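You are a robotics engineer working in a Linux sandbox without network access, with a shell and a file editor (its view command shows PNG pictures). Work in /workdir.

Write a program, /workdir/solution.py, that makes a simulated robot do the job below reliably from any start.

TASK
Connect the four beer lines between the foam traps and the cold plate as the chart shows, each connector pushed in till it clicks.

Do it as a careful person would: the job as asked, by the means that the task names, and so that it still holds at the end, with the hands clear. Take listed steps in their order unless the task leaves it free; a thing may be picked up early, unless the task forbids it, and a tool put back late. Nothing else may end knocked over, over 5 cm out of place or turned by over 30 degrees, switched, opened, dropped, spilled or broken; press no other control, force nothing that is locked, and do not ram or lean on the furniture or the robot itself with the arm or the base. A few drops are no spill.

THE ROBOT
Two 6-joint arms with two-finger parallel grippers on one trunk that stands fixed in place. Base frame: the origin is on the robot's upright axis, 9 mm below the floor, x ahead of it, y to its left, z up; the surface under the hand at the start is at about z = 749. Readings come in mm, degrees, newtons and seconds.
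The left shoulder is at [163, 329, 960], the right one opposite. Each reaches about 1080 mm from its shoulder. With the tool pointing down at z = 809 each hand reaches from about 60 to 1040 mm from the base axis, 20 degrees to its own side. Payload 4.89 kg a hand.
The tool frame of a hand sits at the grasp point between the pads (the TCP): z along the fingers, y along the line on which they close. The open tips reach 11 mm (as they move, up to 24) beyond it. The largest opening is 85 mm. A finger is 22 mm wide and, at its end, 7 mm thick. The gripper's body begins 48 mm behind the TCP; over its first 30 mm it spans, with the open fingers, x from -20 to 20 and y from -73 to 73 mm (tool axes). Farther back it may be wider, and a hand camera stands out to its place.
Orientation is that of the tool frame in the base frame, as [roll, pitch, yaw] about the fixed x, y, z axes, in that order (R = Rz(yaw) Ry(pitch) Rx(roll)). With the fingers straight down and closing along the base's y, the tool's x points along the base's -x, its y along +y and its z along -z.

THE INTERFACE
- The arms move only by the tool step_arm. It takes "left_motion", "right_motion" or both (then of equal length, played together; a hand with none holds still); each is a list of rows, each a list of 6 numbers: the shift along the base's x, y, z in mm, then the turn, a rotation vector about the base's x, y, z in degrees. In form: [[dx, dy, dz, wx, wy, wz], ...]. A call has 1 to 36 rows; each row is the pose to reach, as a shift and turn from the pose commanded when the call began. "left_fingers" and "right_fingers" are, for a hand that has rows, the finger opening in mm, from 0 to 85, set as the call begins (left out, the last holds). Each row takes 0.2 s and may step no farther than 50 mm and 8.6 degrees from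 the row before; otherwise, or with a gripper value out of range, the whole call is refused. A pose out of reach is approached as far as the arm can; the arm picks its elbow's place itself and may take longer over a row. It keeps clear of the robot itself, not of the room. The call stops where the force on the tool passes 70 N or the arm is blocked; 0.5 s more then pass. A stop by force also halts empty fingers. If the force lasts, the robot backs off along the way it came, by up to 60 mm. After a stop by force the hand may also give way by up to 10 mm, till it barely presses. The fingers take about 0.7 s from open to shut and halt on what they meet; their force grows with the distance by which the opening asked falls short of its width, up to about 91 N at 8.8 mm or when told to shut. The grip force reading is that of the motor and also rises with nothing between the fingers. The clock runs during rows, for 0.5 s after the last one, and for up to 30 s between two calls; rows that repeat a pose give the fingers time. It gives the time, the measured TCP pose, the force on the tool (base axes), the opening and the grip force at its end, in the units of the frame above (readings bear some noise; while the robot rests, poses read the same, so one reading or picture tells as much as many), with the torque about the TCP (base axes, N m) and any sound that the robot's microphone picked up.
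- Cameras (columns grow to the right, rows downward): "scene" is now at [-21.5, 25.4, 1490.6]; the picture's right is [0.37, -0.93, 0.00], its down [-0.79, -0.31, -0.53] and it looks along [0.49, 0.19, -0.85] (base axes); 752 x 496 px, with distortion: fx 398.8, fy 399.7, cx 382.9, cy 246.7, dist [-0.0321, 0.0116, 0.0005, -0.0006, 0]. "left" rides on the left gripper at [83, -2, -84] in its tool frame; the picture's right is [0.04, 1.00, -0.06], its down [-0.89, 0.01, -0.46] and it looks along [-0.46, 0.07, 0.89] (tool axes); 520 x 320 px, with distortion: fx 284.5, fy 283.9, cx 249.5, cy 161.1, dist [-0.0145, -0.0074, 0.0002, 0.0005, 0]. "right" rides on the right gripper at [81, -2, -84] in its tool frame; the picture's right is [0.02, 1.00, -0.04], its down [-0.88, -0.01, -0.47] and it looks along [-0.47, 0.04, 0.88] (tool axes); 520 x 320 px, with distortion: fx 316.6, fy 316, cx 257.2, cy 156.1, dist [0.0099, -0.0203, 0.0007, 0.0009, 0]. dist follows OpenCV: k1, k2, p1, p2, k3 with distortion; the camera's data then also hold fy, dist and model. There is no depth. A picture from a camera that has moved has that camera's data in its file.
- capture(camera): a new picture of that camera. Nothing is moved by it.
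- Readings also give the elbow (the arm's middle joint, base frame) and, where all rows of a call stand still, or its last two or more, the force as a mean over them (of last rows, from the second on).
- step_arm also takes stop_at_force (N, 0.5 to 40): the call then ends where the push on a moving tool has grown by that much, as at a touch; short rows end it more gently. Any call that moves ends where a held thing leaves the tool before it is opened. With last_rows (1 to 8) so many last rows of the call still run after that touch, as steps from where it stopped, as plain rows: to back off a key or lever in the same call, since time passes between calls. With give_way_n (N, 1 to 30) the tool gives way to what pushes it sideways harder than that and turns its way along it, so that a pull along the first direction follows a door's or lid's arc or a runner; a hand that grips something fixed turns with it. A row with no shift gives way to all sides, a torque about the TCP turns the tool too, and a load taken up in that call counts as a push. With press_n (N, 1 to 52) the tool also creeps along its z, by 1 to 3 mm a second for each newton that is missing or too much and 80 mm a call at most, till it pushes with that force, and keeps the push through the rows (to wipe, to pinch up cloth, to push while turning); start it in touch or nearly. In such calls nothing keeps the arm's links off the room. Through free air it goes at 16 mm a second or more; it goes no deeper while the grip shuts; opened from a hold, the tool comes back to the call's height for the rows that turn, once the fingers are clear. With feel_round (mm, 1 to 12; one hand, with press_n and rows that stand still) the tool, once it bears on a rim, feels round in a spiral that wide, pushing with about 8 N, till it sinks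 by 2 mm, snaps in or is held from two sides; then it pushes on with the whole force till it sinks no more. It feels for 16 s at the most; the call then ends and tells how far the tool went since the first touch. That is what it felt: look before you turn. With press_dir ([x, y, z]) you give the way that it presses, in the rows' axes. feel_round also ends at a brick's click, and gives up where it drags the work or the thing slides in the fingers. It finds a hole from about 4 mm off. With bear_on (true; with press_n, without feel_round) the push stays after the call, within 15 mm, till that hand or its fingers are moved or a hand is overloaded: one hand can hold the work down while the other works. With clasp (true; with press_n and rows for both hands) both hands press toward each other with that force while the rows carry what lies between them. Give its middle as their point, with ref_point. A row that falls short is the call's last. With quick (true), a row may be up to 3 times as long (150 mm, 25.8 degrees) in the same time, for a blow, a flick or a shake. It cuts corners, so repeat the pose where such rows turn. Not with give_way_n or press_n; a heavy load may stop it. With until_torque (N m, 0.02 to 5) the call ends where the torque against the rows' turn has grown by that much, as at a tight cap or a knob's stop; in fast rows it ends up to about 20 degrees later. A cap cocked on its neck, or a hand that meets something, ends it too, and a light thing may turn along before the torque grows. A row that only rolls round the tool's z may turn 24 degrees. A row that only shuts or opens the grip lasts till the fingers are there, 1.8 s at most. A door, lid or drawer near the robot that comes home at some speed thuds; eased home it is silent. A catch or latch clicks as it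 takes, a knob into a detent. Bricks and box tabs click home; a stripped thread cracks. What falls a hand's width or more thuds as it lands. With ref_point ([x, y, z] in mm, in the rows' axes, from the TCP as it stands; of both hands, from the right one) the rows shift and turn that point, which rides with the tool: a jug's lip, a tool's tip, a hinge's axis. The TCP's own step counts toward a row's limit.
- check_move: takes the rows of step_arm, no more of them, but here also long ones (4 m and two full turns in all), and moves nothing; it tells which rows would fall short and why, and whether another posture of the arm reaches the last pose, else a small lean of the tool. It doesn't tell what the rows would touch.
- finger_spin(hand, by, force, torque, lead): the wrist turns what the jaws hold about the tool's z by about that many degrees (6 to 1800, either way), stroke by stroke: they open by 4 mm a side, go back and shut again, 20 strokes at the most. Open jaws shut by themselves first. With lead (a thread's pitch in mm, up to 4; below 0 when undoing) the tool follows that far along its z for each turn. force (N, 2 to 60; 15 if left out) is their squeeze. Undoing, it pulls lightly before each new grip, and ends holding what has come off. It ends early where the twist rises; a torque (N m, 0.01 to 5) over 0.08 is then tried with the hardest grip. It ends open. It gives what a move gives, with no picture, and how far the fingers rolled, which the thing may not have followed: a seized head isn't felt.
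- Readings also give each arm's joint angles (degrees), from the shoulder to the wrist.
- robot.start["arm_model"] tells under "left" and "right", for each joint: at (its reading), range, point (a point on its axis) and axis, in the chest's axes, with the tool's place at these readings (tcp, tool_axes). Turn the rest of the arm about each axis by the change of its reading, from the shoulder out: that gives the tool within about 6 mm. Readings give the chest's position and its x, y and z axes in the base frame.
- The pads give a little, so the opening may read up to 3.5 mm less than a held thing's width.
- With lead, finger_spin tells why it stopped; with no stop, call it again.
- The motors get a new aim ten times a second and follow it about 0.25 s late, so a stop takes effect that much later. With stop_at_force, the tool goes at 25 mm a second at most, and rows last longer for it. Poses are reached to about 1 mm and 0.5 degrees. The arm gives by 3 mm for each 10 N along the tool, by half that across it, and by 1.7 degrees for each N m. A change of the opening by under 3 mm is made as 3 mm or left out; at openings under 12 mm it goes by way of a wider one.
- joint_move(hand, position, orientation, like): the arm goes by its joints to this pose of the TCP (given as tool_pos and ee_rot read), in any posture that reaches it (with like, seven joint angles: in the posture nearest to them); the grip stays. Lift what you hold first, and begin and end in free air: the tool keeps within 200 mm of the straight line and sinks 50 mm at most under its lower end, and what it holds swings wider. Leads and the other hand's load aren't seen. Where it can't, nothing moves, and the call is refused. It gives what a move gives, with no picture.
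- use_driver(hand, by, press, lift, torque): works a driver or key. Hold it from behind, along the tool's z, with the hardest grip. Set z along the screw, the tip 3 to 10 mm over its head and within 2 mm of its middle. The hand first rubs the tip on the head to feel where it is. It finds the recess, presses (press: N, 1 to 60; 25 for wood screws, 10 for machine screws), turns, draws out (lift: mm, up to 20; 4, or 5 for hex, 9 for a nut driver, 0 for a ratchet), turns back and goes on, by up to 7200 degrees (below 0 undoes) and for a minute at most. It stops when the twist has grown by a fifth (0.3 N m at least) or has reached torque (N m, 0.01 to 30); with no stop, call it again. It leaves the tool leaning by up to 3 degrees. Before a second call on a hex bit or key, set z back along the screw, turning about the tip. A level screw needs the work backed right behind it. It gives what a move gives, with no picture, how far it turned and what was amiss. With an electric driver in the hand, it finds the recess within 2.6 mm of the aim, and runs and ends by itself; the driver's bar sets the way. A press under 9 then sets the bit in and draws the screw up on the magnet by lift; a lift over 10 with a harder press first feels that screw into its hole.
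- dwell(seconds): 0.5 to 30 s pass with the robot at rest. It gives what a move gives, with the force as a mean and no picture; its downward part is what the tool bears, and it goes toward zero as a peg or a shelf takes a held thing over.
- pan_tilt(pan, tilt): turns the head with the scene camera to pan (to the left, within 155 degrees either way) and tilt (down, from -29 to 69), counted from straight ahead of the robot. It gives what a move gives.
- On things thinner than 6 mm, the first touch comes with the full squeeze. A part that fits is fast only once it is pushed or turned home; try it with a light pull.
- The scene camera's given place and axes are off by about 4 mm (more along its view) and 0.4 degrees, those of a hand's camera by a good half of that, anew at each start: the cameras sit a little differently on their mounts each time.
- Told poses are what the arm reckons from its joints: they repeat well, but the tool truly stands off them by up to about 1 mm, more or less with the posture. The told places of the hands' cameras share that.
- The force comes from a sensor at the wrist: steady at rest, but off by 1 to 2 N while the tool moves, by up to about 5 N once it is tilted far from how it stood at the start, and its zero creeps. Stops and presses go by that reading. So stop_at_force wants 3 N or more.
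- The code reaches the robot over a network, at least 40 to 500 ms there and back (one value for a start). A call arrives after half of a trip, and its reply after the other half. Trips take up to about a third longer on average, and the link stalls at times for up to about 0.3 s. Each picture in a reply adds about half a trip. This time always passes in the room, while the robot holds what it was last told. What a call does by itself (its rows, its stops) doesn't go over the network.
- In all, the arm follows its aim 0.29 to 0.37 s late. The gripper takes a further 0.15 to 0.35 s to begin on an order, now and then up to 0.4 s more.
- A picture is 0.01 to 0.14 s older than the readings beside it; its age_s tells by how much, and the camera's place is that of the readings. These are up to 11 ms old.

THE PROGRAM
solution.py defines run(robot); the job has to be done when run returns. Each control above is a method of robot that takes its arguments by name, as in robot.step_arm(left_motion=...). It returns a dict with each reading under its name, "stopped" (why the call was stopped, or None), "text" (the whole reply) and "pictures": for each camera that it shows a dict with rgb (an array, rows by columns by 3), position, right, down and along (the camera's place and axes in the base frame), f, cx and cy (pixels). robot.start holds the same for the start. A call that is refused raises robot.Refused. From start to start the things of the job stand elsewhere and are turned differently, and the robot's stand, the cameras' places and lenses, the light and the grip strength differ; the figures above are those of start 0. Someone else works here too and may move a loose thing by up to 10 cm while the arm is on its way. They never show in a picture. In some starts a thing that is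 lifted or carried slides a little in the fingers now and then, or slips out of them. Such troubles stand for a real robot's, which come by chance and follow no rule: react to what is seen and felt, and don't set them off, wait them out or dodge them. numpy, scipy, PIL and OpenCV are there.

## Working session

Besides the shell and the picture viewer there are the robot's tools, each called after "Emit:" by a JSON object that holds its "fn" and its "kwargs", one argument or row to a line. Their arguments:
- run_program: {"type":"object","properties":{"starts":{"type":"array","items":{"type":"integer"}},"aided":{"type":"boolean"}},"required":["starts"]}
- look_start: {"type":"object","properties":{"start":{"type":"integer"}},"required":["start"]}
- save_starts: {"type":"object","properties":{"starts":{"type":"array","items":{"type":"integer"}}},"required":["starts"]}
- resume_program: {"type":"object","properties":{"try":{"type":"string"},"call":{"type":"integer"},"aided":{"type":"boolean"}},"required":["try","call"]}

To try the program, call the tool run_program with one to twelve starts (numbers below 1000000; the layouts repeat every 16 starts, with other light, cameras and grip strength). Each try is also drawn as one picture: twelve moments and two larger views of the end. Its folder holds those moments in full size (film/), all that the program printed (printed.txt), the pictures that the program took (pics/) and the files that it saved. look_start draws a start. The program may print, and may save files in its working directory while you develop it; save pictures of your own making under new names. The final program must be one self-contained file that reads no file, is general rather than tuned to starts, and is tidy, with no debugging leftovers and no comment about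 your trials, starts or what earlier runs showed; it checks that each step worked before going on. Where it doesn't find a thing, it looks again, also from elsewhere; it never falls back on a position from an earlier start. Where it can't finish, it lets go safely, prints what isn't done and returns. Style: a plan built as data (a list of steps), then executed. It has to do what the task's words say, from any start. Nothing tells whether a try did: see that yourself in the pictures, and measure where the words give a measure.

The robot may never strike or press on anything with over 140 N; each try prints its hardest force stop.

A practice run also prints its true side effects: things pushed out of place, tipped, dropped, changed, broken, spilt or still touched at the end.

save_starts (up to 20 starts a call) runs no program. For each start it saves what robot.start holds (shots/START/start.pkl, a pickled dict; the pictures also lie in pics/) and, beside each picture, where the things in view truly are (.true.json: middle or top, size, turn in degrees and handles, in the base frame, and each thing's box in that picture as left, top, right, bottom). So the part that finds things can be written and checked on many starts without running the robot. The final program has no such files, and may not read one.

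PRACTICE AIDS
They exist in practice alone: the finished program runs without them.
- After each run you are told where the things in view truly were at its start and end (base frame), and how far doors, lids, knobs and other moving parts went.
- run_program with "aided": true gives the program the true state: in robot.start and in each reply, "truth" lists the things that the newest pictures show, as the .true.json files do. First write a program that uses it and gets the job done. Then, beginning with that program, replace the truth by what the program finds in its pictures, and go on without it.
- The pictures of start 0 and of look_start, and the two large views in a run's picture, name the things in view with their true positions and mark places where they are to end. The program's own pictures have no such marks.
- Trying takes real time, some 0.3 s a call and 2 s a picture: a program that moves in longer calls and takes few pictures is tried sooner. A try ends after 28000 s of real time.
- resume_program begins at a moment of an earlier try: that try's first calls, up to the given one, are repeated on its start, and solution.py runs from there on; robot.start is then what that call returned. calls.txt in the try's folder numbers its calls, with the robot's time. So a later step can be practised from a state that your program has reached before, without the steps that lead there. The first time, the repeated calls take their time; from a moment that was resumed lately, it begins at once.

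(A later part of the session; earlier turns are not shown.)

View /workdir/dev/s.png

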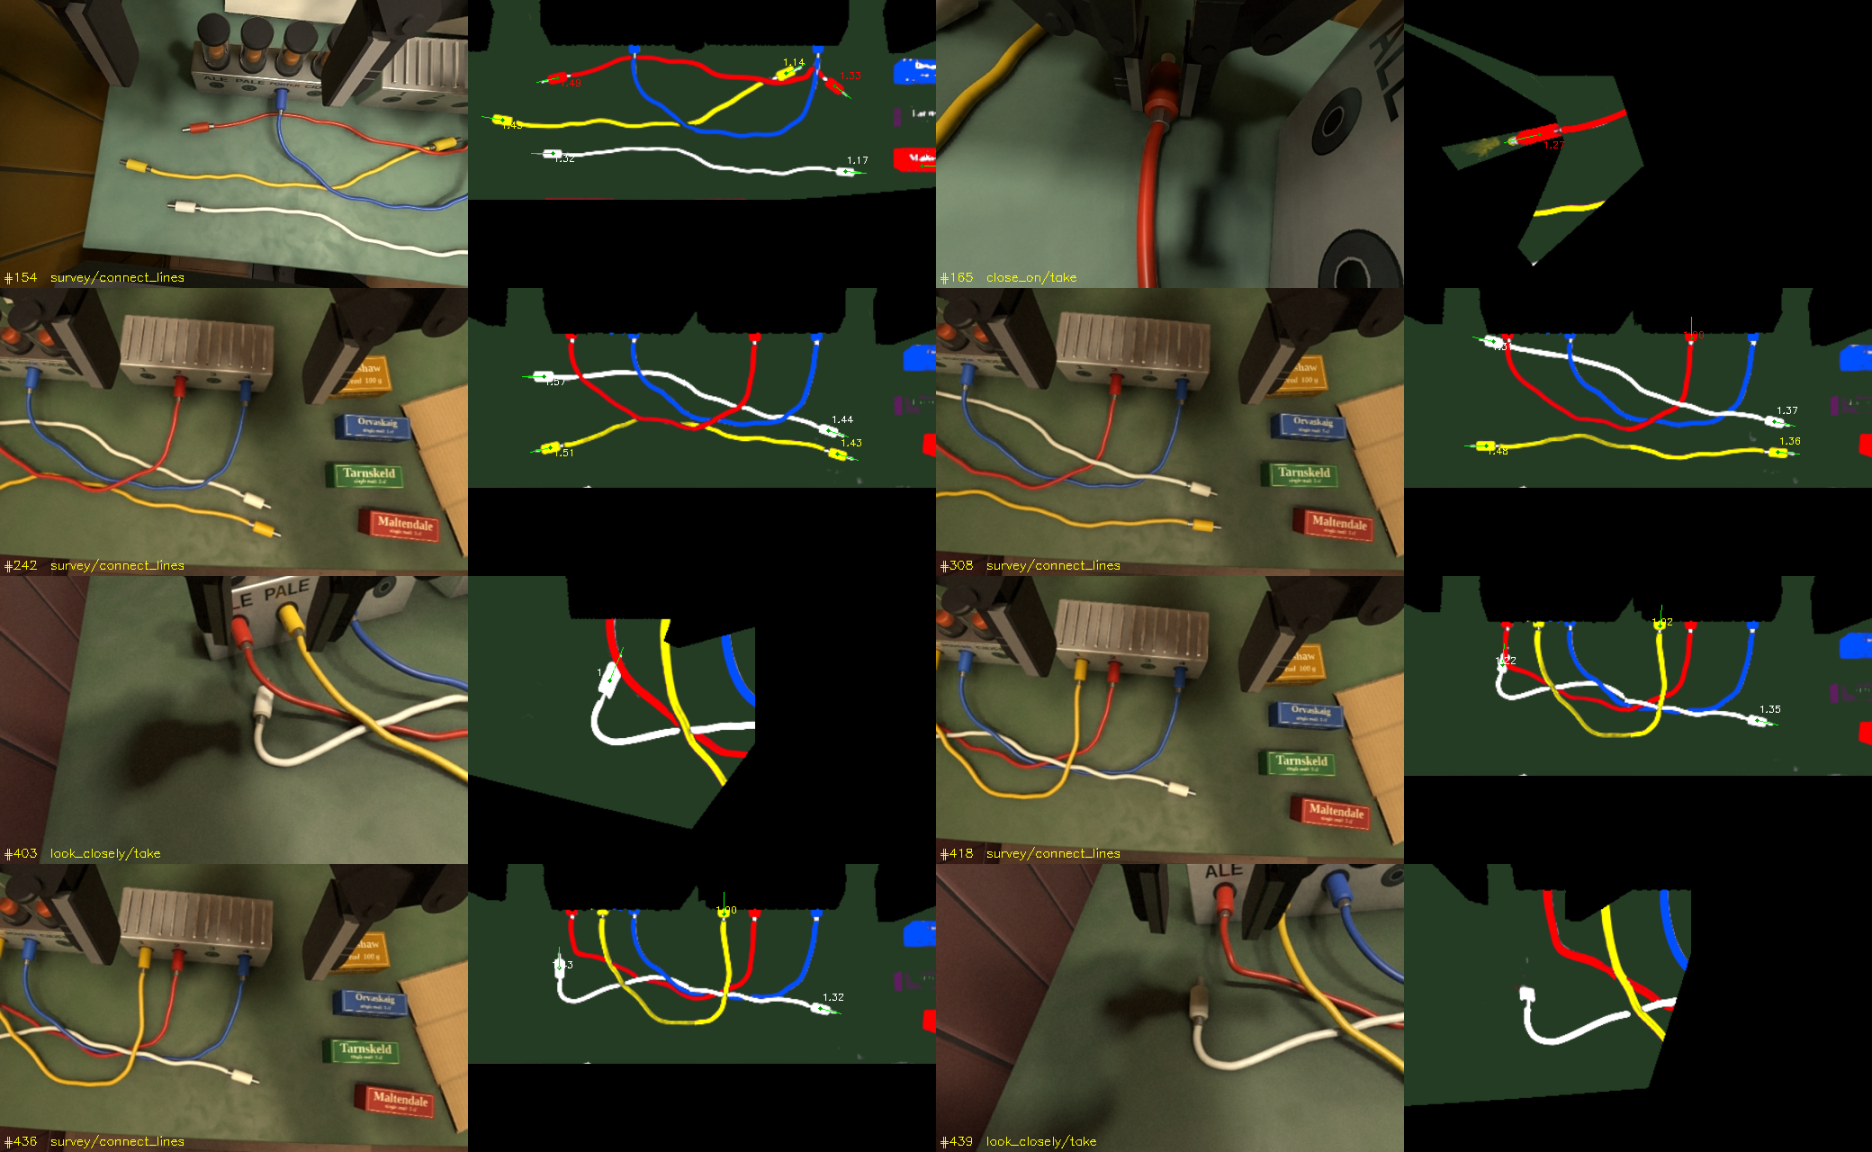

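```bash
cd /workdir && wc -l src/*.py && cat src/70_job.py
```

```text
  153 src/10_head.py
  129 src/20_sockets.py
  106 src/30_shapes.py
  201 src/40_table.py
   69 src/45_chart.py
  144 src/50_arms.py
  283 src/60_grips.py
  556 src/70_job.py
 1641 total
# ----------------------------------------------------------------------------------------- job

ROUNDS = 16
PUSHES = (30, 40, 48, 55, 55)
ROCKING = (6, 12, 17, 0, -6, -12)
SEARCH = [(0, 0), (2, 0), (-2, 0), (0, 2), (0, -2), (4, 0), (-4, 0), (2, 2), (2, -2), (-2, 2),
          (-2, -2), (6, 0), (-6, 0)]


@dataclass(eq=False)
class Step:
    words: str
    action: object
    arguments: tuple = ()


def execute(steps):
    for step in steps:
        print('STEP', step.words)
        try:
            step.action(*step.arguments)
        except Trouble as trouble:
            raise Trouble(f"could not {step.words}: {trouble}") from None


class Job:
    def __init__(self, robot):
        self.robot, self.arms = robot, Arms(robot)
        self.rig = self.planner = self.top = None
        self.lines, self.held, self.table_chroma = {}, {}, {}

    def use_rig(self, traps, plate):
        self.rig = Rig(traps, plate)
        self.planner = Planner(self.arms, self.rig)

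    def partner(self, end):
        return next(other for other in self.lines[end.colour] if other is not end)

    # moving about

    def make_room(self, hand, path):
        other = OTHER[hand]
        if not all(self.planner.hands_apart({hand: pose, other: self.arms.aim[other]}) for pose in path):
            if other in self.held:
                raise Trouble("the other hand is in the way")
            self.travel(other, self.planner.aside(other), 85, alone=True)

    def route(self, hand, goal, gap, alone=False):
        """A way to the goal that the arm can follow. The other hand steps aside if it has to."""
        for path in itertools.islice(self.planner.ways(hand, goal, gap), 0, 40, 8):
            if not alone:
                self.make_room(hand, path)
            if self.arms.can_follow(hand, path):
                return path
        raise Trouble(f"the {hand} hand finds no free way")

    def travel(self, hand, goal, gap, alone=False):
        """Take an empty hand to a pose through free air; its fingers open only on arrival."""
        narrow = min(gap, round(self.arms.gap(hand)))
        if abs(self.planner.swing(goal) - self.planner.swing(self.arms.aim[hand])) > 165:
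            self.travel(hand, self.planner.overview(hand), narrow, alone)
        stopped = self.arms.go(hand, *self.route(hand, goal, narrow, alone), fingers=narrow)
        if stopped or np.linalg.norm(self.arms.pose(hand).position - goal.position) > 8:
            self.arms.aim[hand] = self.arms.pose(hand)
            raise Trouble(f"the {hand} hand did not arrive ({stopped})")
        if gap > narrow + 3:
            self.arms.set_fingers(hand, gap)

    def park(self, shift=(0.0, 0.0)):
        for hand in HANDS:
            goal = self.planner.overview(hand, shift)
            if np.abs(self.arms.aim[hand].row_to(goal)).max() > 3 or self.arms.gap(hand) < 80:
                self.travel(hand, goal, 85)

    def rise(self, hand, gap):
        """Open the fingers and draw them up, clear of what they held."""
        self.held.pop(hand, None)
        self.arms.set_fingers(hand, gap)
        clear = self.arms.aim[hand].drawn_back(18)
        height = self.rig.frame.local(clear.position)[2]
        self.arms.go(hand, clear, clear.shifted(max(125 - height, 0) * UP), step=20)

    # looking

    def find_rig(self):
        height = TABLE_GUESS + SOCKET_HEIGHT
        pair = find_row_pair(View(self.robot.start["pictures"]["scene"]), height)
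        for left, right, head in (([0, 0, 150], [0, 0, 150], None), ([0, 0, 0], [0, -220, 0], None),
                                  ([0, 0, 0], [0, 0, 0], (15, 48)), ([60, -60, 100], [0, 0, 0], (30, 55)),
                                  ([0, 0, 0], [-60, -100, 80], (-5, 45))):
            if pair is None:
                self.arms.move({hand: [self.arms.aim[hand].shifted(shift)]
                                for hand, shift in zip(HANDS, (left, right))})
                if head:
                    self.robot.pan_tilt(pan=head[0], tilt=head[1])
                pair = find_row_pair(self.arms.look("scene"), height)
        if pair is None:
            raise Trouble("no two rows of four sockets are in sight")
        self.use_rig(*pair)
        self.arms.move({hand: [self.planner.overview(hand)] for hand in HANDS})

    def measure_row(self, hand):
        """Fit the sockets' places, and the camera's seat on the hand, to views from several sides."""
        row, sightings, error = self.rig.rows[hand], [], np.inf
        stands = [(0, 0, 300), (40, 0, 300), (-40, 0, 300), (0, 25, 320), (0, -25, 320), (0, 0, 220),
                  (25, 15, 280), (-25, 15, 280), (20, 0, 250), (-20, 0, 250), (0, 10, 350)]
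        for number, (yaw, roll, distance) in enumerate(stands):
            if number > 5 and len(sightings) >= 20:
                break
            axes = tool_axes(row.heading + yaw, LEAN, roll)
            poses = [self.arms.viewpoint(hand, row.point(0, left, 0), axes, distance, 29)
                     for left in (0, -50, 50, -100)]
            try:
                self.travel(hand, next(p for p in poses if self.planner.fits(hand, p, 20, 12.0)), 20)
            except (StopIteration, Trouble):
                continue
            view = self.arms.look(hand)
            seen = [row] if len(sightings) >= 7 else [
                r for r in find_rows(view, row.middle[2]) if np.linalg.norm(r.middle - row.middle) < 35]
            if seen:
                pixels = [socket_pixel(view, seen[0], socket) for socket in seen[0].sockets]
                sightings += [(view, k, pixel) for k, pixel in enumerate(pixels) if pixel is not None]
            if len(sightings) >= 7:
                row, self.arms.correction[hand], error = fit_row(sightings, row)
        print(hand, number, len(sightings), row.middle, round(row.heading, 1), round(row.pitch, 2), round(error, 2))
        if len(sightings) < 10 or error > 0.6:
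            raise Trouble("the views of the sockets do not agree")
        self.use_rig(*{**self.rig.rows, hand: row}.values())
        self.travel(hand, self.planner.overview(hand), 85)

    def chart_views(self):
        frame = self.rig.frame
        for left, distance, yaw in ((-70, 430, 0), (-70, 520, 0), (-30, 470, 20), (-110, 380, 10)):
            for lean in (22, 30, 40):
                pose = self.arms.viewpoint("right", frame.point(CHART_SETBACK, left, 130),
                                           tool_axes(frame.heading + yaw, lean), distance, 22)
                if self.planner.fits("right", pose, 85, 12.0) and self.arms.can_follow("right", [pose]):
                    self.travel("right", pose, 85)
                    yield self.arms.look("right")
                    break
            self.travel("right", self.planner.aside("right"), 85)
            yield self.arms.look("scene")

    def learn_chart(self):
        chart = next(filter(None, (read_chart(view, self.rig.frame) for view in self.chart_views())), None)
        if chart is None:
            raise Trouble("no view shows its eight dots")
        self.lines = {colour: [End(colour, hand, socket) for hand, socket in zip(HANDS, sockets)]
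                      for colour, sockets in chart.items()}
        print(chart)

    def fingers(self):
        return [self.arms.pose(hand).to_base(finger_points(self.arms.gap(hand), side))
                for hand in HANDS for side in (-1, 1)]

    def draw(self, top, camera, view):
        self.table_chroma[camera] = top.add(view, self.rig.outlines() + self.fingers(),
                                            self.table_chroma.get(camera))

    def check_plugs(self, hand, view):
        for end in itertools.chain(*self.lines.values()):
            mouth = Row(self.rig.socket(end.hand, end.socket), self.rig.frame.heading)
            if end.hand == hand and end.plugged and looks_empty(view, mouth, self.fingers()):
                print(f"Trying again: {end} has come out")
                end.plugged = False
                del self.rig.plugs[hand, end.socket]

    def survey(self, shift):
        """Look down with both hands: check what is plugged in and find the ends that are loose."""
        self.park(shift)
        self.top = TopView(self.rig.frame, *WORK_AREA, 2.0)
        for hand in HANDS:
            view = self.arms.look(hand)
            self.draw(self.top, hand, view)
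            self.check_plugs(hand, view)
        for ends in self.lines.values():
            if not all(end.plugged for end in ends):
                self.find_ends(ends)

    def plugged_piece(self, end):
        centre = self.rig.socket(end.hand, end.socket) - BARREL_LENGTH / 2 * self.rig.frame.inward
        return Piece(end.colour, np.r_[centre[:2], self.rig.table + BARREL_RADIUS],
                     self.rig.frame.heading, 1.0)

    def loose_connectors(self, top, colour):
        home = [self.plugged_piece(end).centre for end in self.lines[colour] if end.plugged]
        return [piece for piece in top.connectors(colour)[:4]
                if all(np.linalg.norm(piece.centre - place) > 30 for place in home)]

    def find_ends(self, ends):
        """Start at a plugged end or the clearest connector; the other end lies where its tube leads."""
        loose = [end for end in ends if not end.plugged]
        seen = [(piece, self.top.follow(piece))
                for piece in self.loose_connectors(self.top, ends[0].colour)]
        seen = sorted((pair for pair in seen if len(pair[1]) >= 3),
                      key=lambda pair: -pair[0].score - len(pair[1]) / 50)
        if len(loose) == 1:
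            found, tube = [], self.top.follow(self.plugged_piece(self.partner(loose[0])))
        else:
            found, seen, tube = seen[:1], seen[1:], seen[0][1] if seen else []
        if tube:
            rest = TUBE_LENGTH - len(tube) * TUBE_STEP + 70
            seen = [pair for pair in seen if np.linalg.norm(pair[0].centre - tube[-1].centre) < rest]
        if len(tube) > 10:
            seen.append((None, [replace(piece, heading=piece.heading + 180) for piece in tube[:8:-1]]))
        found += seen[:1]
        found.sort(key=lambda pair: -self.rig.frame.local((pair[0] or pair[1][0]).centre)[1])
        if len(found) < len(loose):
            found = [(None, [])] * len(loose)
        for end, (connector, tube) in zip(loose, found):
            end.connector, end.tube = connector, tube
            print(' ', end.colour, end.hand, connector and (self.rig.frame.local(connector.centre), round(wrap(connector.heading - self.rig.frame.heading)), round(float(connector.score), 2)), len(tube))

    def look_closely(self, grip):
        """Hover over a grip, see how the end lies now, and give the grip that suits that."""
        end, hand = grip.end, grip.hand
        for _ in range(3):
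            self.travel(hand, grip.hover, 36)
            middle = self.rig.frame.local(grip.piece.centre)[:2]
            top = TopView(self.rig.frame, middle - 140, middle + 140, 1.0)
            self.draw(top, hand, self.arms.look(hand))
            if grip.piece.radius == TUBE_RADIUS:
                piece = top.tube_near(grip.piece)
            else:
                piece = min(self.loose_connectors(top, end.colour), default=None,
                            key=lambda piece: np.linalg.norm(piece.centre - grip.piece.centre))
                end.connector = piece
            better = piece and self.planner.best_grip(end, piece, top, grip.firm, [hand])
            print('  close', piece and (piece.centre, (piece.centre - grip.piece.centre), round(wrap(piece.heading - grip.piece.heading)), round(float(piece.score), 2)), better and (better.lean, better.gap, round(better.cost, 1)), TRUTH(end.colour))
            if not better:
                raise Trouble("there is no room for the fingers" if piece else "it is not there")
            if (np.linalg.norm(piece.centre - grip.piece.centre) < 15
                    and np.linalg.norm(turn_between(grip.pose.axes, better.pose.axes)) < 20):
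                return better
            grip = better
        raise Trouble("it is somewhere else at each look")

    # handling

    def take(self, grip):
        try:
            grip = self.look_closely(grip)
            self.close_on(grip)
        except Trouble:
            grip.end.misses.append((grip.piece.centre, grip.firm))
            raise

    def close_on(self, grip):
        arms, hand, piece = self.arms, grip.hand, grip.piece
        arms.go(hand, grip.hover.toward(grip.near, 0.4), grip.near, fingers=grip.gap, step=20)
        arms.settle(hand, grip.near, 0.8)
        arms.go(hand, grip.pose, step=3, stop_at_force=7)
        short = arms.pose(hand).position[2] - grip.pose.position[2]
        if short < (2.5 if grip.firm else 10):
            arms.go(hand, grip.pose if short < 2.5 else arms.aim[hand],
                    fingers=3.5 if piece.radius == TUBE_RADIUS else 10.5 * grip.by_the_tips)
            arms.go(hand, arms.aim[hand])
        gap, pose = arms.gap(hand), arms.pose(hand)
        print('  took', round(short, 1), gap, arms.force(hand), np.array(grip.pose.row_to(pose)))
        least, most = (13.5, 17.5) if grip.firm else (4.6, 2 * piece.radius + 3)
        if not least < gap < most:
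            self.rise(hand, grip.gap)
            raise Trouble(f"the fingers stand {gap:.0f} mm apart, {short:.0f} mm above their place")
        across = unit(pose.axes[:, 1] * [1, 1, 0])
        centre = piece.centre - across * pose.to_tool(piece.centre)[1] / (across @ pose.axes[:, 1])
        if grip.firm:
            centre[2] = self.rig.table + gap / 2
            DEV['ctx'] = (grip.end.colour, grip.lean, pose.to_tool(centre)); arms.look(hand)
        self.held[hand] = replace(grip, pose=pose, piece=replace(piece, centre=centre))

    def check_grips(self):
        for hand, grip in list(self.held.items()):
            if self.arms.gap(hand) < (13 if grip.firm else 4.4):
                raise Trouble(f"{grip.end} has slipped; the fingers are {self.arms.gap(hand):.0f} mm apart")

    def haul(self, paths):
        """Move hands that hold a line, and stop if it pulls."""
        stopped = self.arms.move(paths, step=25, stop_at_force=16)
        self.check_grips()
        if stopped:
            raise Trouble(f"the line does not come along ({stopped})")

    def lift(self, hands, height):
        """Draw held ends back from under whatever lies on their pins, and raise them."""
        paths = {}
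        for hand in hands:
            grip, pose = self.held[hand], self.arms.aim[hand]
            up = max(grip.pose.position[2] + height - pose.position[2], 0.0) * UP
            for back in (14 * (up[2] > height - 5), 0):
                paths[hand] = [pose.shifted(share * up - back * ahead(grip.piece.heading))
                               for share in (0.25, 1.0)]
                if all(self.planner.fits(hand, pose, 16) for pose in paths[hand]):
                    break
        self.haul(paths)

    def slide_out(self, hand):
        """Draw what the finger tips hold a short way over the table, and let go."""
        grip = self.held[hand]
        for length in (32, 24, 16, 8):
            goal = grip.pose.shifted(length * unit(grip.slant) + UP)
            if self.planner.fits(hand, goal, grip.gap):
                self.arms.go(hand, goal, step=5, stop_at_force=8)
                break
        self.rise(hand, grip.gap)

    def loop(self, colour):
        return self.rig.loop(*(end.socket for end in self.lines[colour]))

    def lay_down(self, hand):
        """Lift the held end clear, trail it onto a free part of the table and let go."""
        grip, other = self.held[hand], self.partner(self.held[hand].end)
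        far_end = self.plugged_piece(other) if other.plugged else other.connector or other.tube[0]
        if OTHER[hand] in self.held:
            far_end = replace(far_end, centre=self.arms.aim[OTHER[hand]].position)
        loops = np.vstack([self.loop(colour) for colour in COLOURS if colour != other.colour])
        places = self.planner.resting_poses(grip, self.top, far_end,
                                            other.plugged or OTHER[hand] in self.held, loops)
        height = 55 + 0.8 * grip.lead
        self.lift([hand], height)
        for pose, way in itertools.islice(places, 0, 40, 5):
            try:
                path = self.route(hand, pose.shifted(height * UP + 0.6 * grip.lead * way), 16)
            except Trouble:
                continue
            print('  lay', self.rig.frame.local(pose.position + grip.lead * way), np.array(grip.pose.row_to(pose)))
            self.haul({hand: path})
            self.arms.go(hand, pose.shifted(0.7 * UP), step=5, stop_at_force=8)
            self.rise(hand, grip.gap)
            grip.end.moved_clear = True
            grip.end.connector = Piece(other.colour, pose.position + grip.lead * way, heading_of(way), 0)
            return
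        raise Trouble("there is no free place for it")

    def move_clear(self, hand):
        if self.held[hand].by_the_tips:
            self.slide_out(hand)
        else:
            self.lay_down(hand)

    def carry(self):
        """Lift the held ends and turn them toward their sockets."""
        self.lift(list(self.held), CARRY_HEIGHT)
        goals = {hand: self.planner.standby(self.mouth(hand)) for hand in self.held}
        if len(goals) == 2:
            while not self.planner.hands_apart({**goals, "right": goals["right"].shifted(40 * self.rig.frame.left)}):
                goals["right"] = goals["right"].shifted(-15 * self.rig.frame.left)
        self.haul({hand: self.route(hand, goal, 16, alone=len(goals) == 2)
                   for hand, goal in goals.items()})

    def mouth(self, hand):
        pose = self.planner.mouth(self.held[hand])
        if pose is None:
            raise Trouble("the socket is out of reach with this grip")
        return pose

    def pin(self, hand):
        """Where the tip of the held pin should be."""
        return self.arms.pose(hand).to_base(self.held[hand].tip)

    def depth(self, hand):
        socket = self.rig.socket(hand, self.held[hand].end.socket)
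        return (self.pin(hand) - socket) @ self.rig.frame.inward

    def press(self, hand, *forces):
        """Push with each force in turn till it clicks, giving way to what pushes sideways."""
        arms, inward = self.arms, self.rig.frame.inward
        for force in forces:
            if not arms.heard("snap"):
                missing = force * inward + arms.force(hand)
                shift = (missing + 2 * (missing @ inward) * inward) / (3 * STIFFNESS)
                arms.go(hand, arms.aim[hand].shifted(shift), step=2.5)
                print('  push+', round(self.depth(hand), 1), arms.force(hand), arms.sounds)

    def rock(self, hand):
        """Tip a pin that sticks part way up and down about its point, and push on where it sinks."""
        arms, grip = self.arms, self.held[hand]
        deepest = self.depth(hand) - 1
        for pose in filter(None, (self.planner.mouth(grip, pitch) for pitch in ROCKING)):
            self.press(hand, 22)
            if arms.heard("snap") or arms.gap(hand) < 13:
                return
            beyond = self.pin(hand) + 22 / STIFFNESS * self.rig.frame.inward
            arms.go(hand, pose_with(pose.axes, grip.tip, beyond), step=0.8)
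            print('  rock', round(self.depth(hand), 1), arms.force(hand), arms.sounds)
            if self.depth(hand) > deepest + 1:
                self.press(hand, *PUSHES)
                deepest = self.depth(hand) - 1

    def hold_farther_back(self, hand):
        """Where the fingers have slid up to the block, take the barrel anew and push again."""
        arms = self.arms
        self.press(hand, 0)
        arms.set_fingers(hand, 22)
        arms.go(hand, arms.aim[hand].shifted(-6 * self.rig.frame.inward), step=3)
        arms.set_fingers(hand, 0)
        self.press(hand, *PUSHES)

    def push(self, hand, mouth):
        """Push the pin at the socket, firmly if it enters. Gives whether it clicked."""
        arms, inward = self.arms, self.rig.frame.inward
        arms.sounds.clear()
        beyond = mouth.shifted((PIN_LENGTH + 24) * inward)
        arms.go(hand, beyond, step=1.7, stop_at_force=5)
        touch = self.depth(hand)
        arms.go(hand, beyond, step=1.7, stop_at_force=22)
        print('  push', round(touch, 1), round(self.depth(hand), 1), arms.force(hand), arms.sounds, self.rig.frame.local(arms.pose(hand).position) - self.rig.frame.local(mouth.position))
        if self.depth(hand) > min(touch + 0.8, 9):
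            self.press(hand, *PUSHES)
            if not arms.heard("snap") and self.depth(hand) > PIN_LENGTH + 4:
                print('  regrip')
                self.hold_farther_back(hand)
            if not arms.heard("snap"):
                self.rock(hand)
        return arms.heard("snap")

    def plug(self, hand):
        arms, inward, end = self.arms, self.rig.frame.inward, self.held[hand].end
        mouth = self.mouth(hand)
        self.haul({hand: [self.planner.standby(mouth), mouth.shifted(-9 * inward)]})
        g = self.held[hand]; DEV['ctx'] = (end.colour, g.lean, g.pose.to_tool(g.piece.centre)); arms.look(hand)
        print('  held', arms.pose(hand).to_base(DEV['ctx'][2]), TRUTH(end.colour), arms.force(hand))
        across = mouth.axes[:, 1]
        for up, left in SEARCH:
            aimed = mouth.shifted(up * np.cross(inward, across) + left * across)
            arms.go(hand, aimed.shifted(-6 * inward))
            arms.settle(hand, aimed.shifted(-6 * inward), 0.4)
            self.check_grips()
            if self.push(hand, aimed) and self.holds_fast(hand):
                self.rise(hand, 28)
                end.plugged = True
                self.rig.add_plug(hand, end.socket)
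                self.travel(hand, self.planner.overview(hand), 85, alone=True)
                return
            back = arms.pose(hand).shifted(-(self.depth(hand) + 6) * inward)
            arms.go(hand, back, step=6)
        raise Trouble("it does not click")

    def holds_fast(self, hand):
        """Try the connector with a light pull, and leave the hand at rest on it."""
        arms, inward = self.arms, self.rig.frame.inward
        home = arms.pose(hand).position
        rest = arms.aim[hand].shifted((home - arms.aim[hand].position) @ inward * inward)
        arms.go(hand, rest.shifted(-3 * inward), step=4)
        gave = (home - arms.pose(hand).position) @ inward
        print('  pull', round(gave, 1), arms.force(hand), arms.sounds)
        arms.go(hand, rest.shifted(inward))
        return gave < 1.6 and not arms.heard("pop")

    def free_hands(self):
        """Lay down whatever is held, or failing that lower it where it is, and let go."""
        for hand in list(self.held):
            moved = np.linalg.norm(self.arms.pose(hand).position - self.held[hand].pose.position)
            if self.arms.gap(hand) < 4.4 or moved < 4:
                self.rise(hand, self.held[hand].gap)
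            else:
                self.held[hand].firm = False
        for hand in list(self.held):
            try:
                self.lay_down(hand)
            except Trouble:
                if hand in self.held and self.arms.gap(hand) > 4.4:
                    drop = self.arms.aim[hand].position[2] - self.held[hand].pose.position[2] - 2
                    self.arms.go(hand, self.arms.aim[hand].shifted(-drop * UP), step=4, stop_at_force=6)
                self.rise(hand, 28)

    # deciding

    def in_the_way(self, ends):
        """The loose connectors of other lines that this line's loop would cover."""
        return [end for end in self.loose_ends() if end.colour != ends[0].colour and end.connector
                and np.linalg.norm(self.loop(ends[0].colour) - end.connector.centre, axis=1).min() < 27]

    def line_cost(self, loose):
        """A line that is half done goes first, then those that lie on top or nearer the blocks."""
        tube = np.array([piece.centre for end in loose for piece in end.tube])
        above = {end.colour for end in self.loose_ends()} - {loose[0].colour}
        covered = sum(self.top.at(self.top.paint[name], tube).sum() for name in above) / len(loose)
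        return (min(covered, 4) - self.rig.frame.local(tube)[:, 0].mean() / 50
                + 2 * sum(len(end.misses) for end in loose) - 10 * (len(loose) == 1))

    def by_the_face(self, end):
        return self.rig.frame.local((end.connector or end.tube[0]).centre)[0] > -60

    def first_to_move(self, end):
        """Moving one end may push the other off the table, so an end at the brink comes first."""
        other = self.partner(end)
        if other.connector and not other.plugged and len(other.misses) < 2:
            if self.rig.frame.local(other.connector.centre)[0] < BRINK:
                return other
        return end

    def line_plan(self, ends):
        """The cost and the steps of the next thing to do for a line, or None if there is none."""
        loose = [end for end in ends if not end.plugged]
        if not loose or not all(end.tube for end in loose):
            return None
        grips = [self.planner.firm_grip(end, self.top) for end in loose]
        awkward = [end for end, grip in zip(loose, grips) if not grip]
        covered = [end for end in self.in_the_way(ends) if not end.moved_clear and not end.misses]
        shifts = [self.planner.any_grip(self.first_to_move(end), self.top)
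                  for end in awkward or covered]
        cost = (self.line_cost(loose) + sum(grip.cost / 2 for grip in grips + shifts if grip)
                + 4 * len(awkward) + 12 * shifts.count(None))
        if any(shifts) and any(map(self.by_the_face, awkward)):
            cost -= 12
        else:
            cost += 7 * len(self.in_the_way(ends))
        print('  plan', ends[0].colour, round(cost, 1), [g and (g.lean, round(g.cost, 1)) for g in grips], [g and (g.end.colour, g.hand, g.piece.radius, g.lean, round(g.cost, 1)) for g in shifts])
        if any(shifts):
            grip = min(filter(None, shifts), key=lambda grip: grip.cost)
            return cost, [Step(f"take {grip.end}", self.take, (grip,)),
                          Step(f"lay {grip.end} in the clear", self.move_clear, (grip.hand,))]
        grips = [grip for grip in grips if grip]
        if len(grips) == 2 and not self.planner.hands_apart({grip.hand: grip.pose for grip in grips}):
            grips = grips[:1]
        steps = [Step(f"take {grip.end}", self.take, (grip,)) for grip in grips]
        steps += [Step(f"carry the {ends[0].colour} line to its sockets", self.carry)]
        steps += [Step(f"push home {grip.end}", self.plug, (grip.hand,)) for grip in grips]
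        return (cost, steps) if grips else None

    def loose_ends(self):
        return [end for ends in self.lines.values() for end in ends if not end.plugged]

    def connect_lines(self):
        shifts = itertools.cycle([(-30, -40), (40, -20), (0, -70), (0, 0)])
        shift = (0, 0)
        for _ in range(ROUNDS):
            try:
                self.survey(shift)
                if not self.loose_ends():
                    return
                plans = list(filter(None, map(self.line_plan, self.lines.values())))
                if plans:
                    execute(min(plans, key=lambda plan: plan[0])[1])
                else:
                    shift = next(shifts)
            except Trouble as trouble:
                print(f"Trying again: {trouble}")
                self.free_hands()
        raise Trouble("there were too many tries")


def run(robot):
    job = Job(robot)
    plan = [Step("find the foam traps and the cold plate", job.find_rig),
            Step("measure the foam traps' sockets", job.measure_row, ("left",)),
            Step("measure the cold plate's sockets", job.measure_row, ("right",)),
            Step("read the chart", job.learn_chart),
            Step("connect the lines", job.connect_lines)]
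    try:
        execute(plan)
        print("All four lines are connected as the chart shows.")
    except (Trouble, robot.Refused) as trouble:
        job.free_hands()
        left_over = ", ".join(map(str, job.loose_ends())) if job.lines else "all four lines"
        print(f"Stopped: {trouble}. Not connected: {left_over}.")
```

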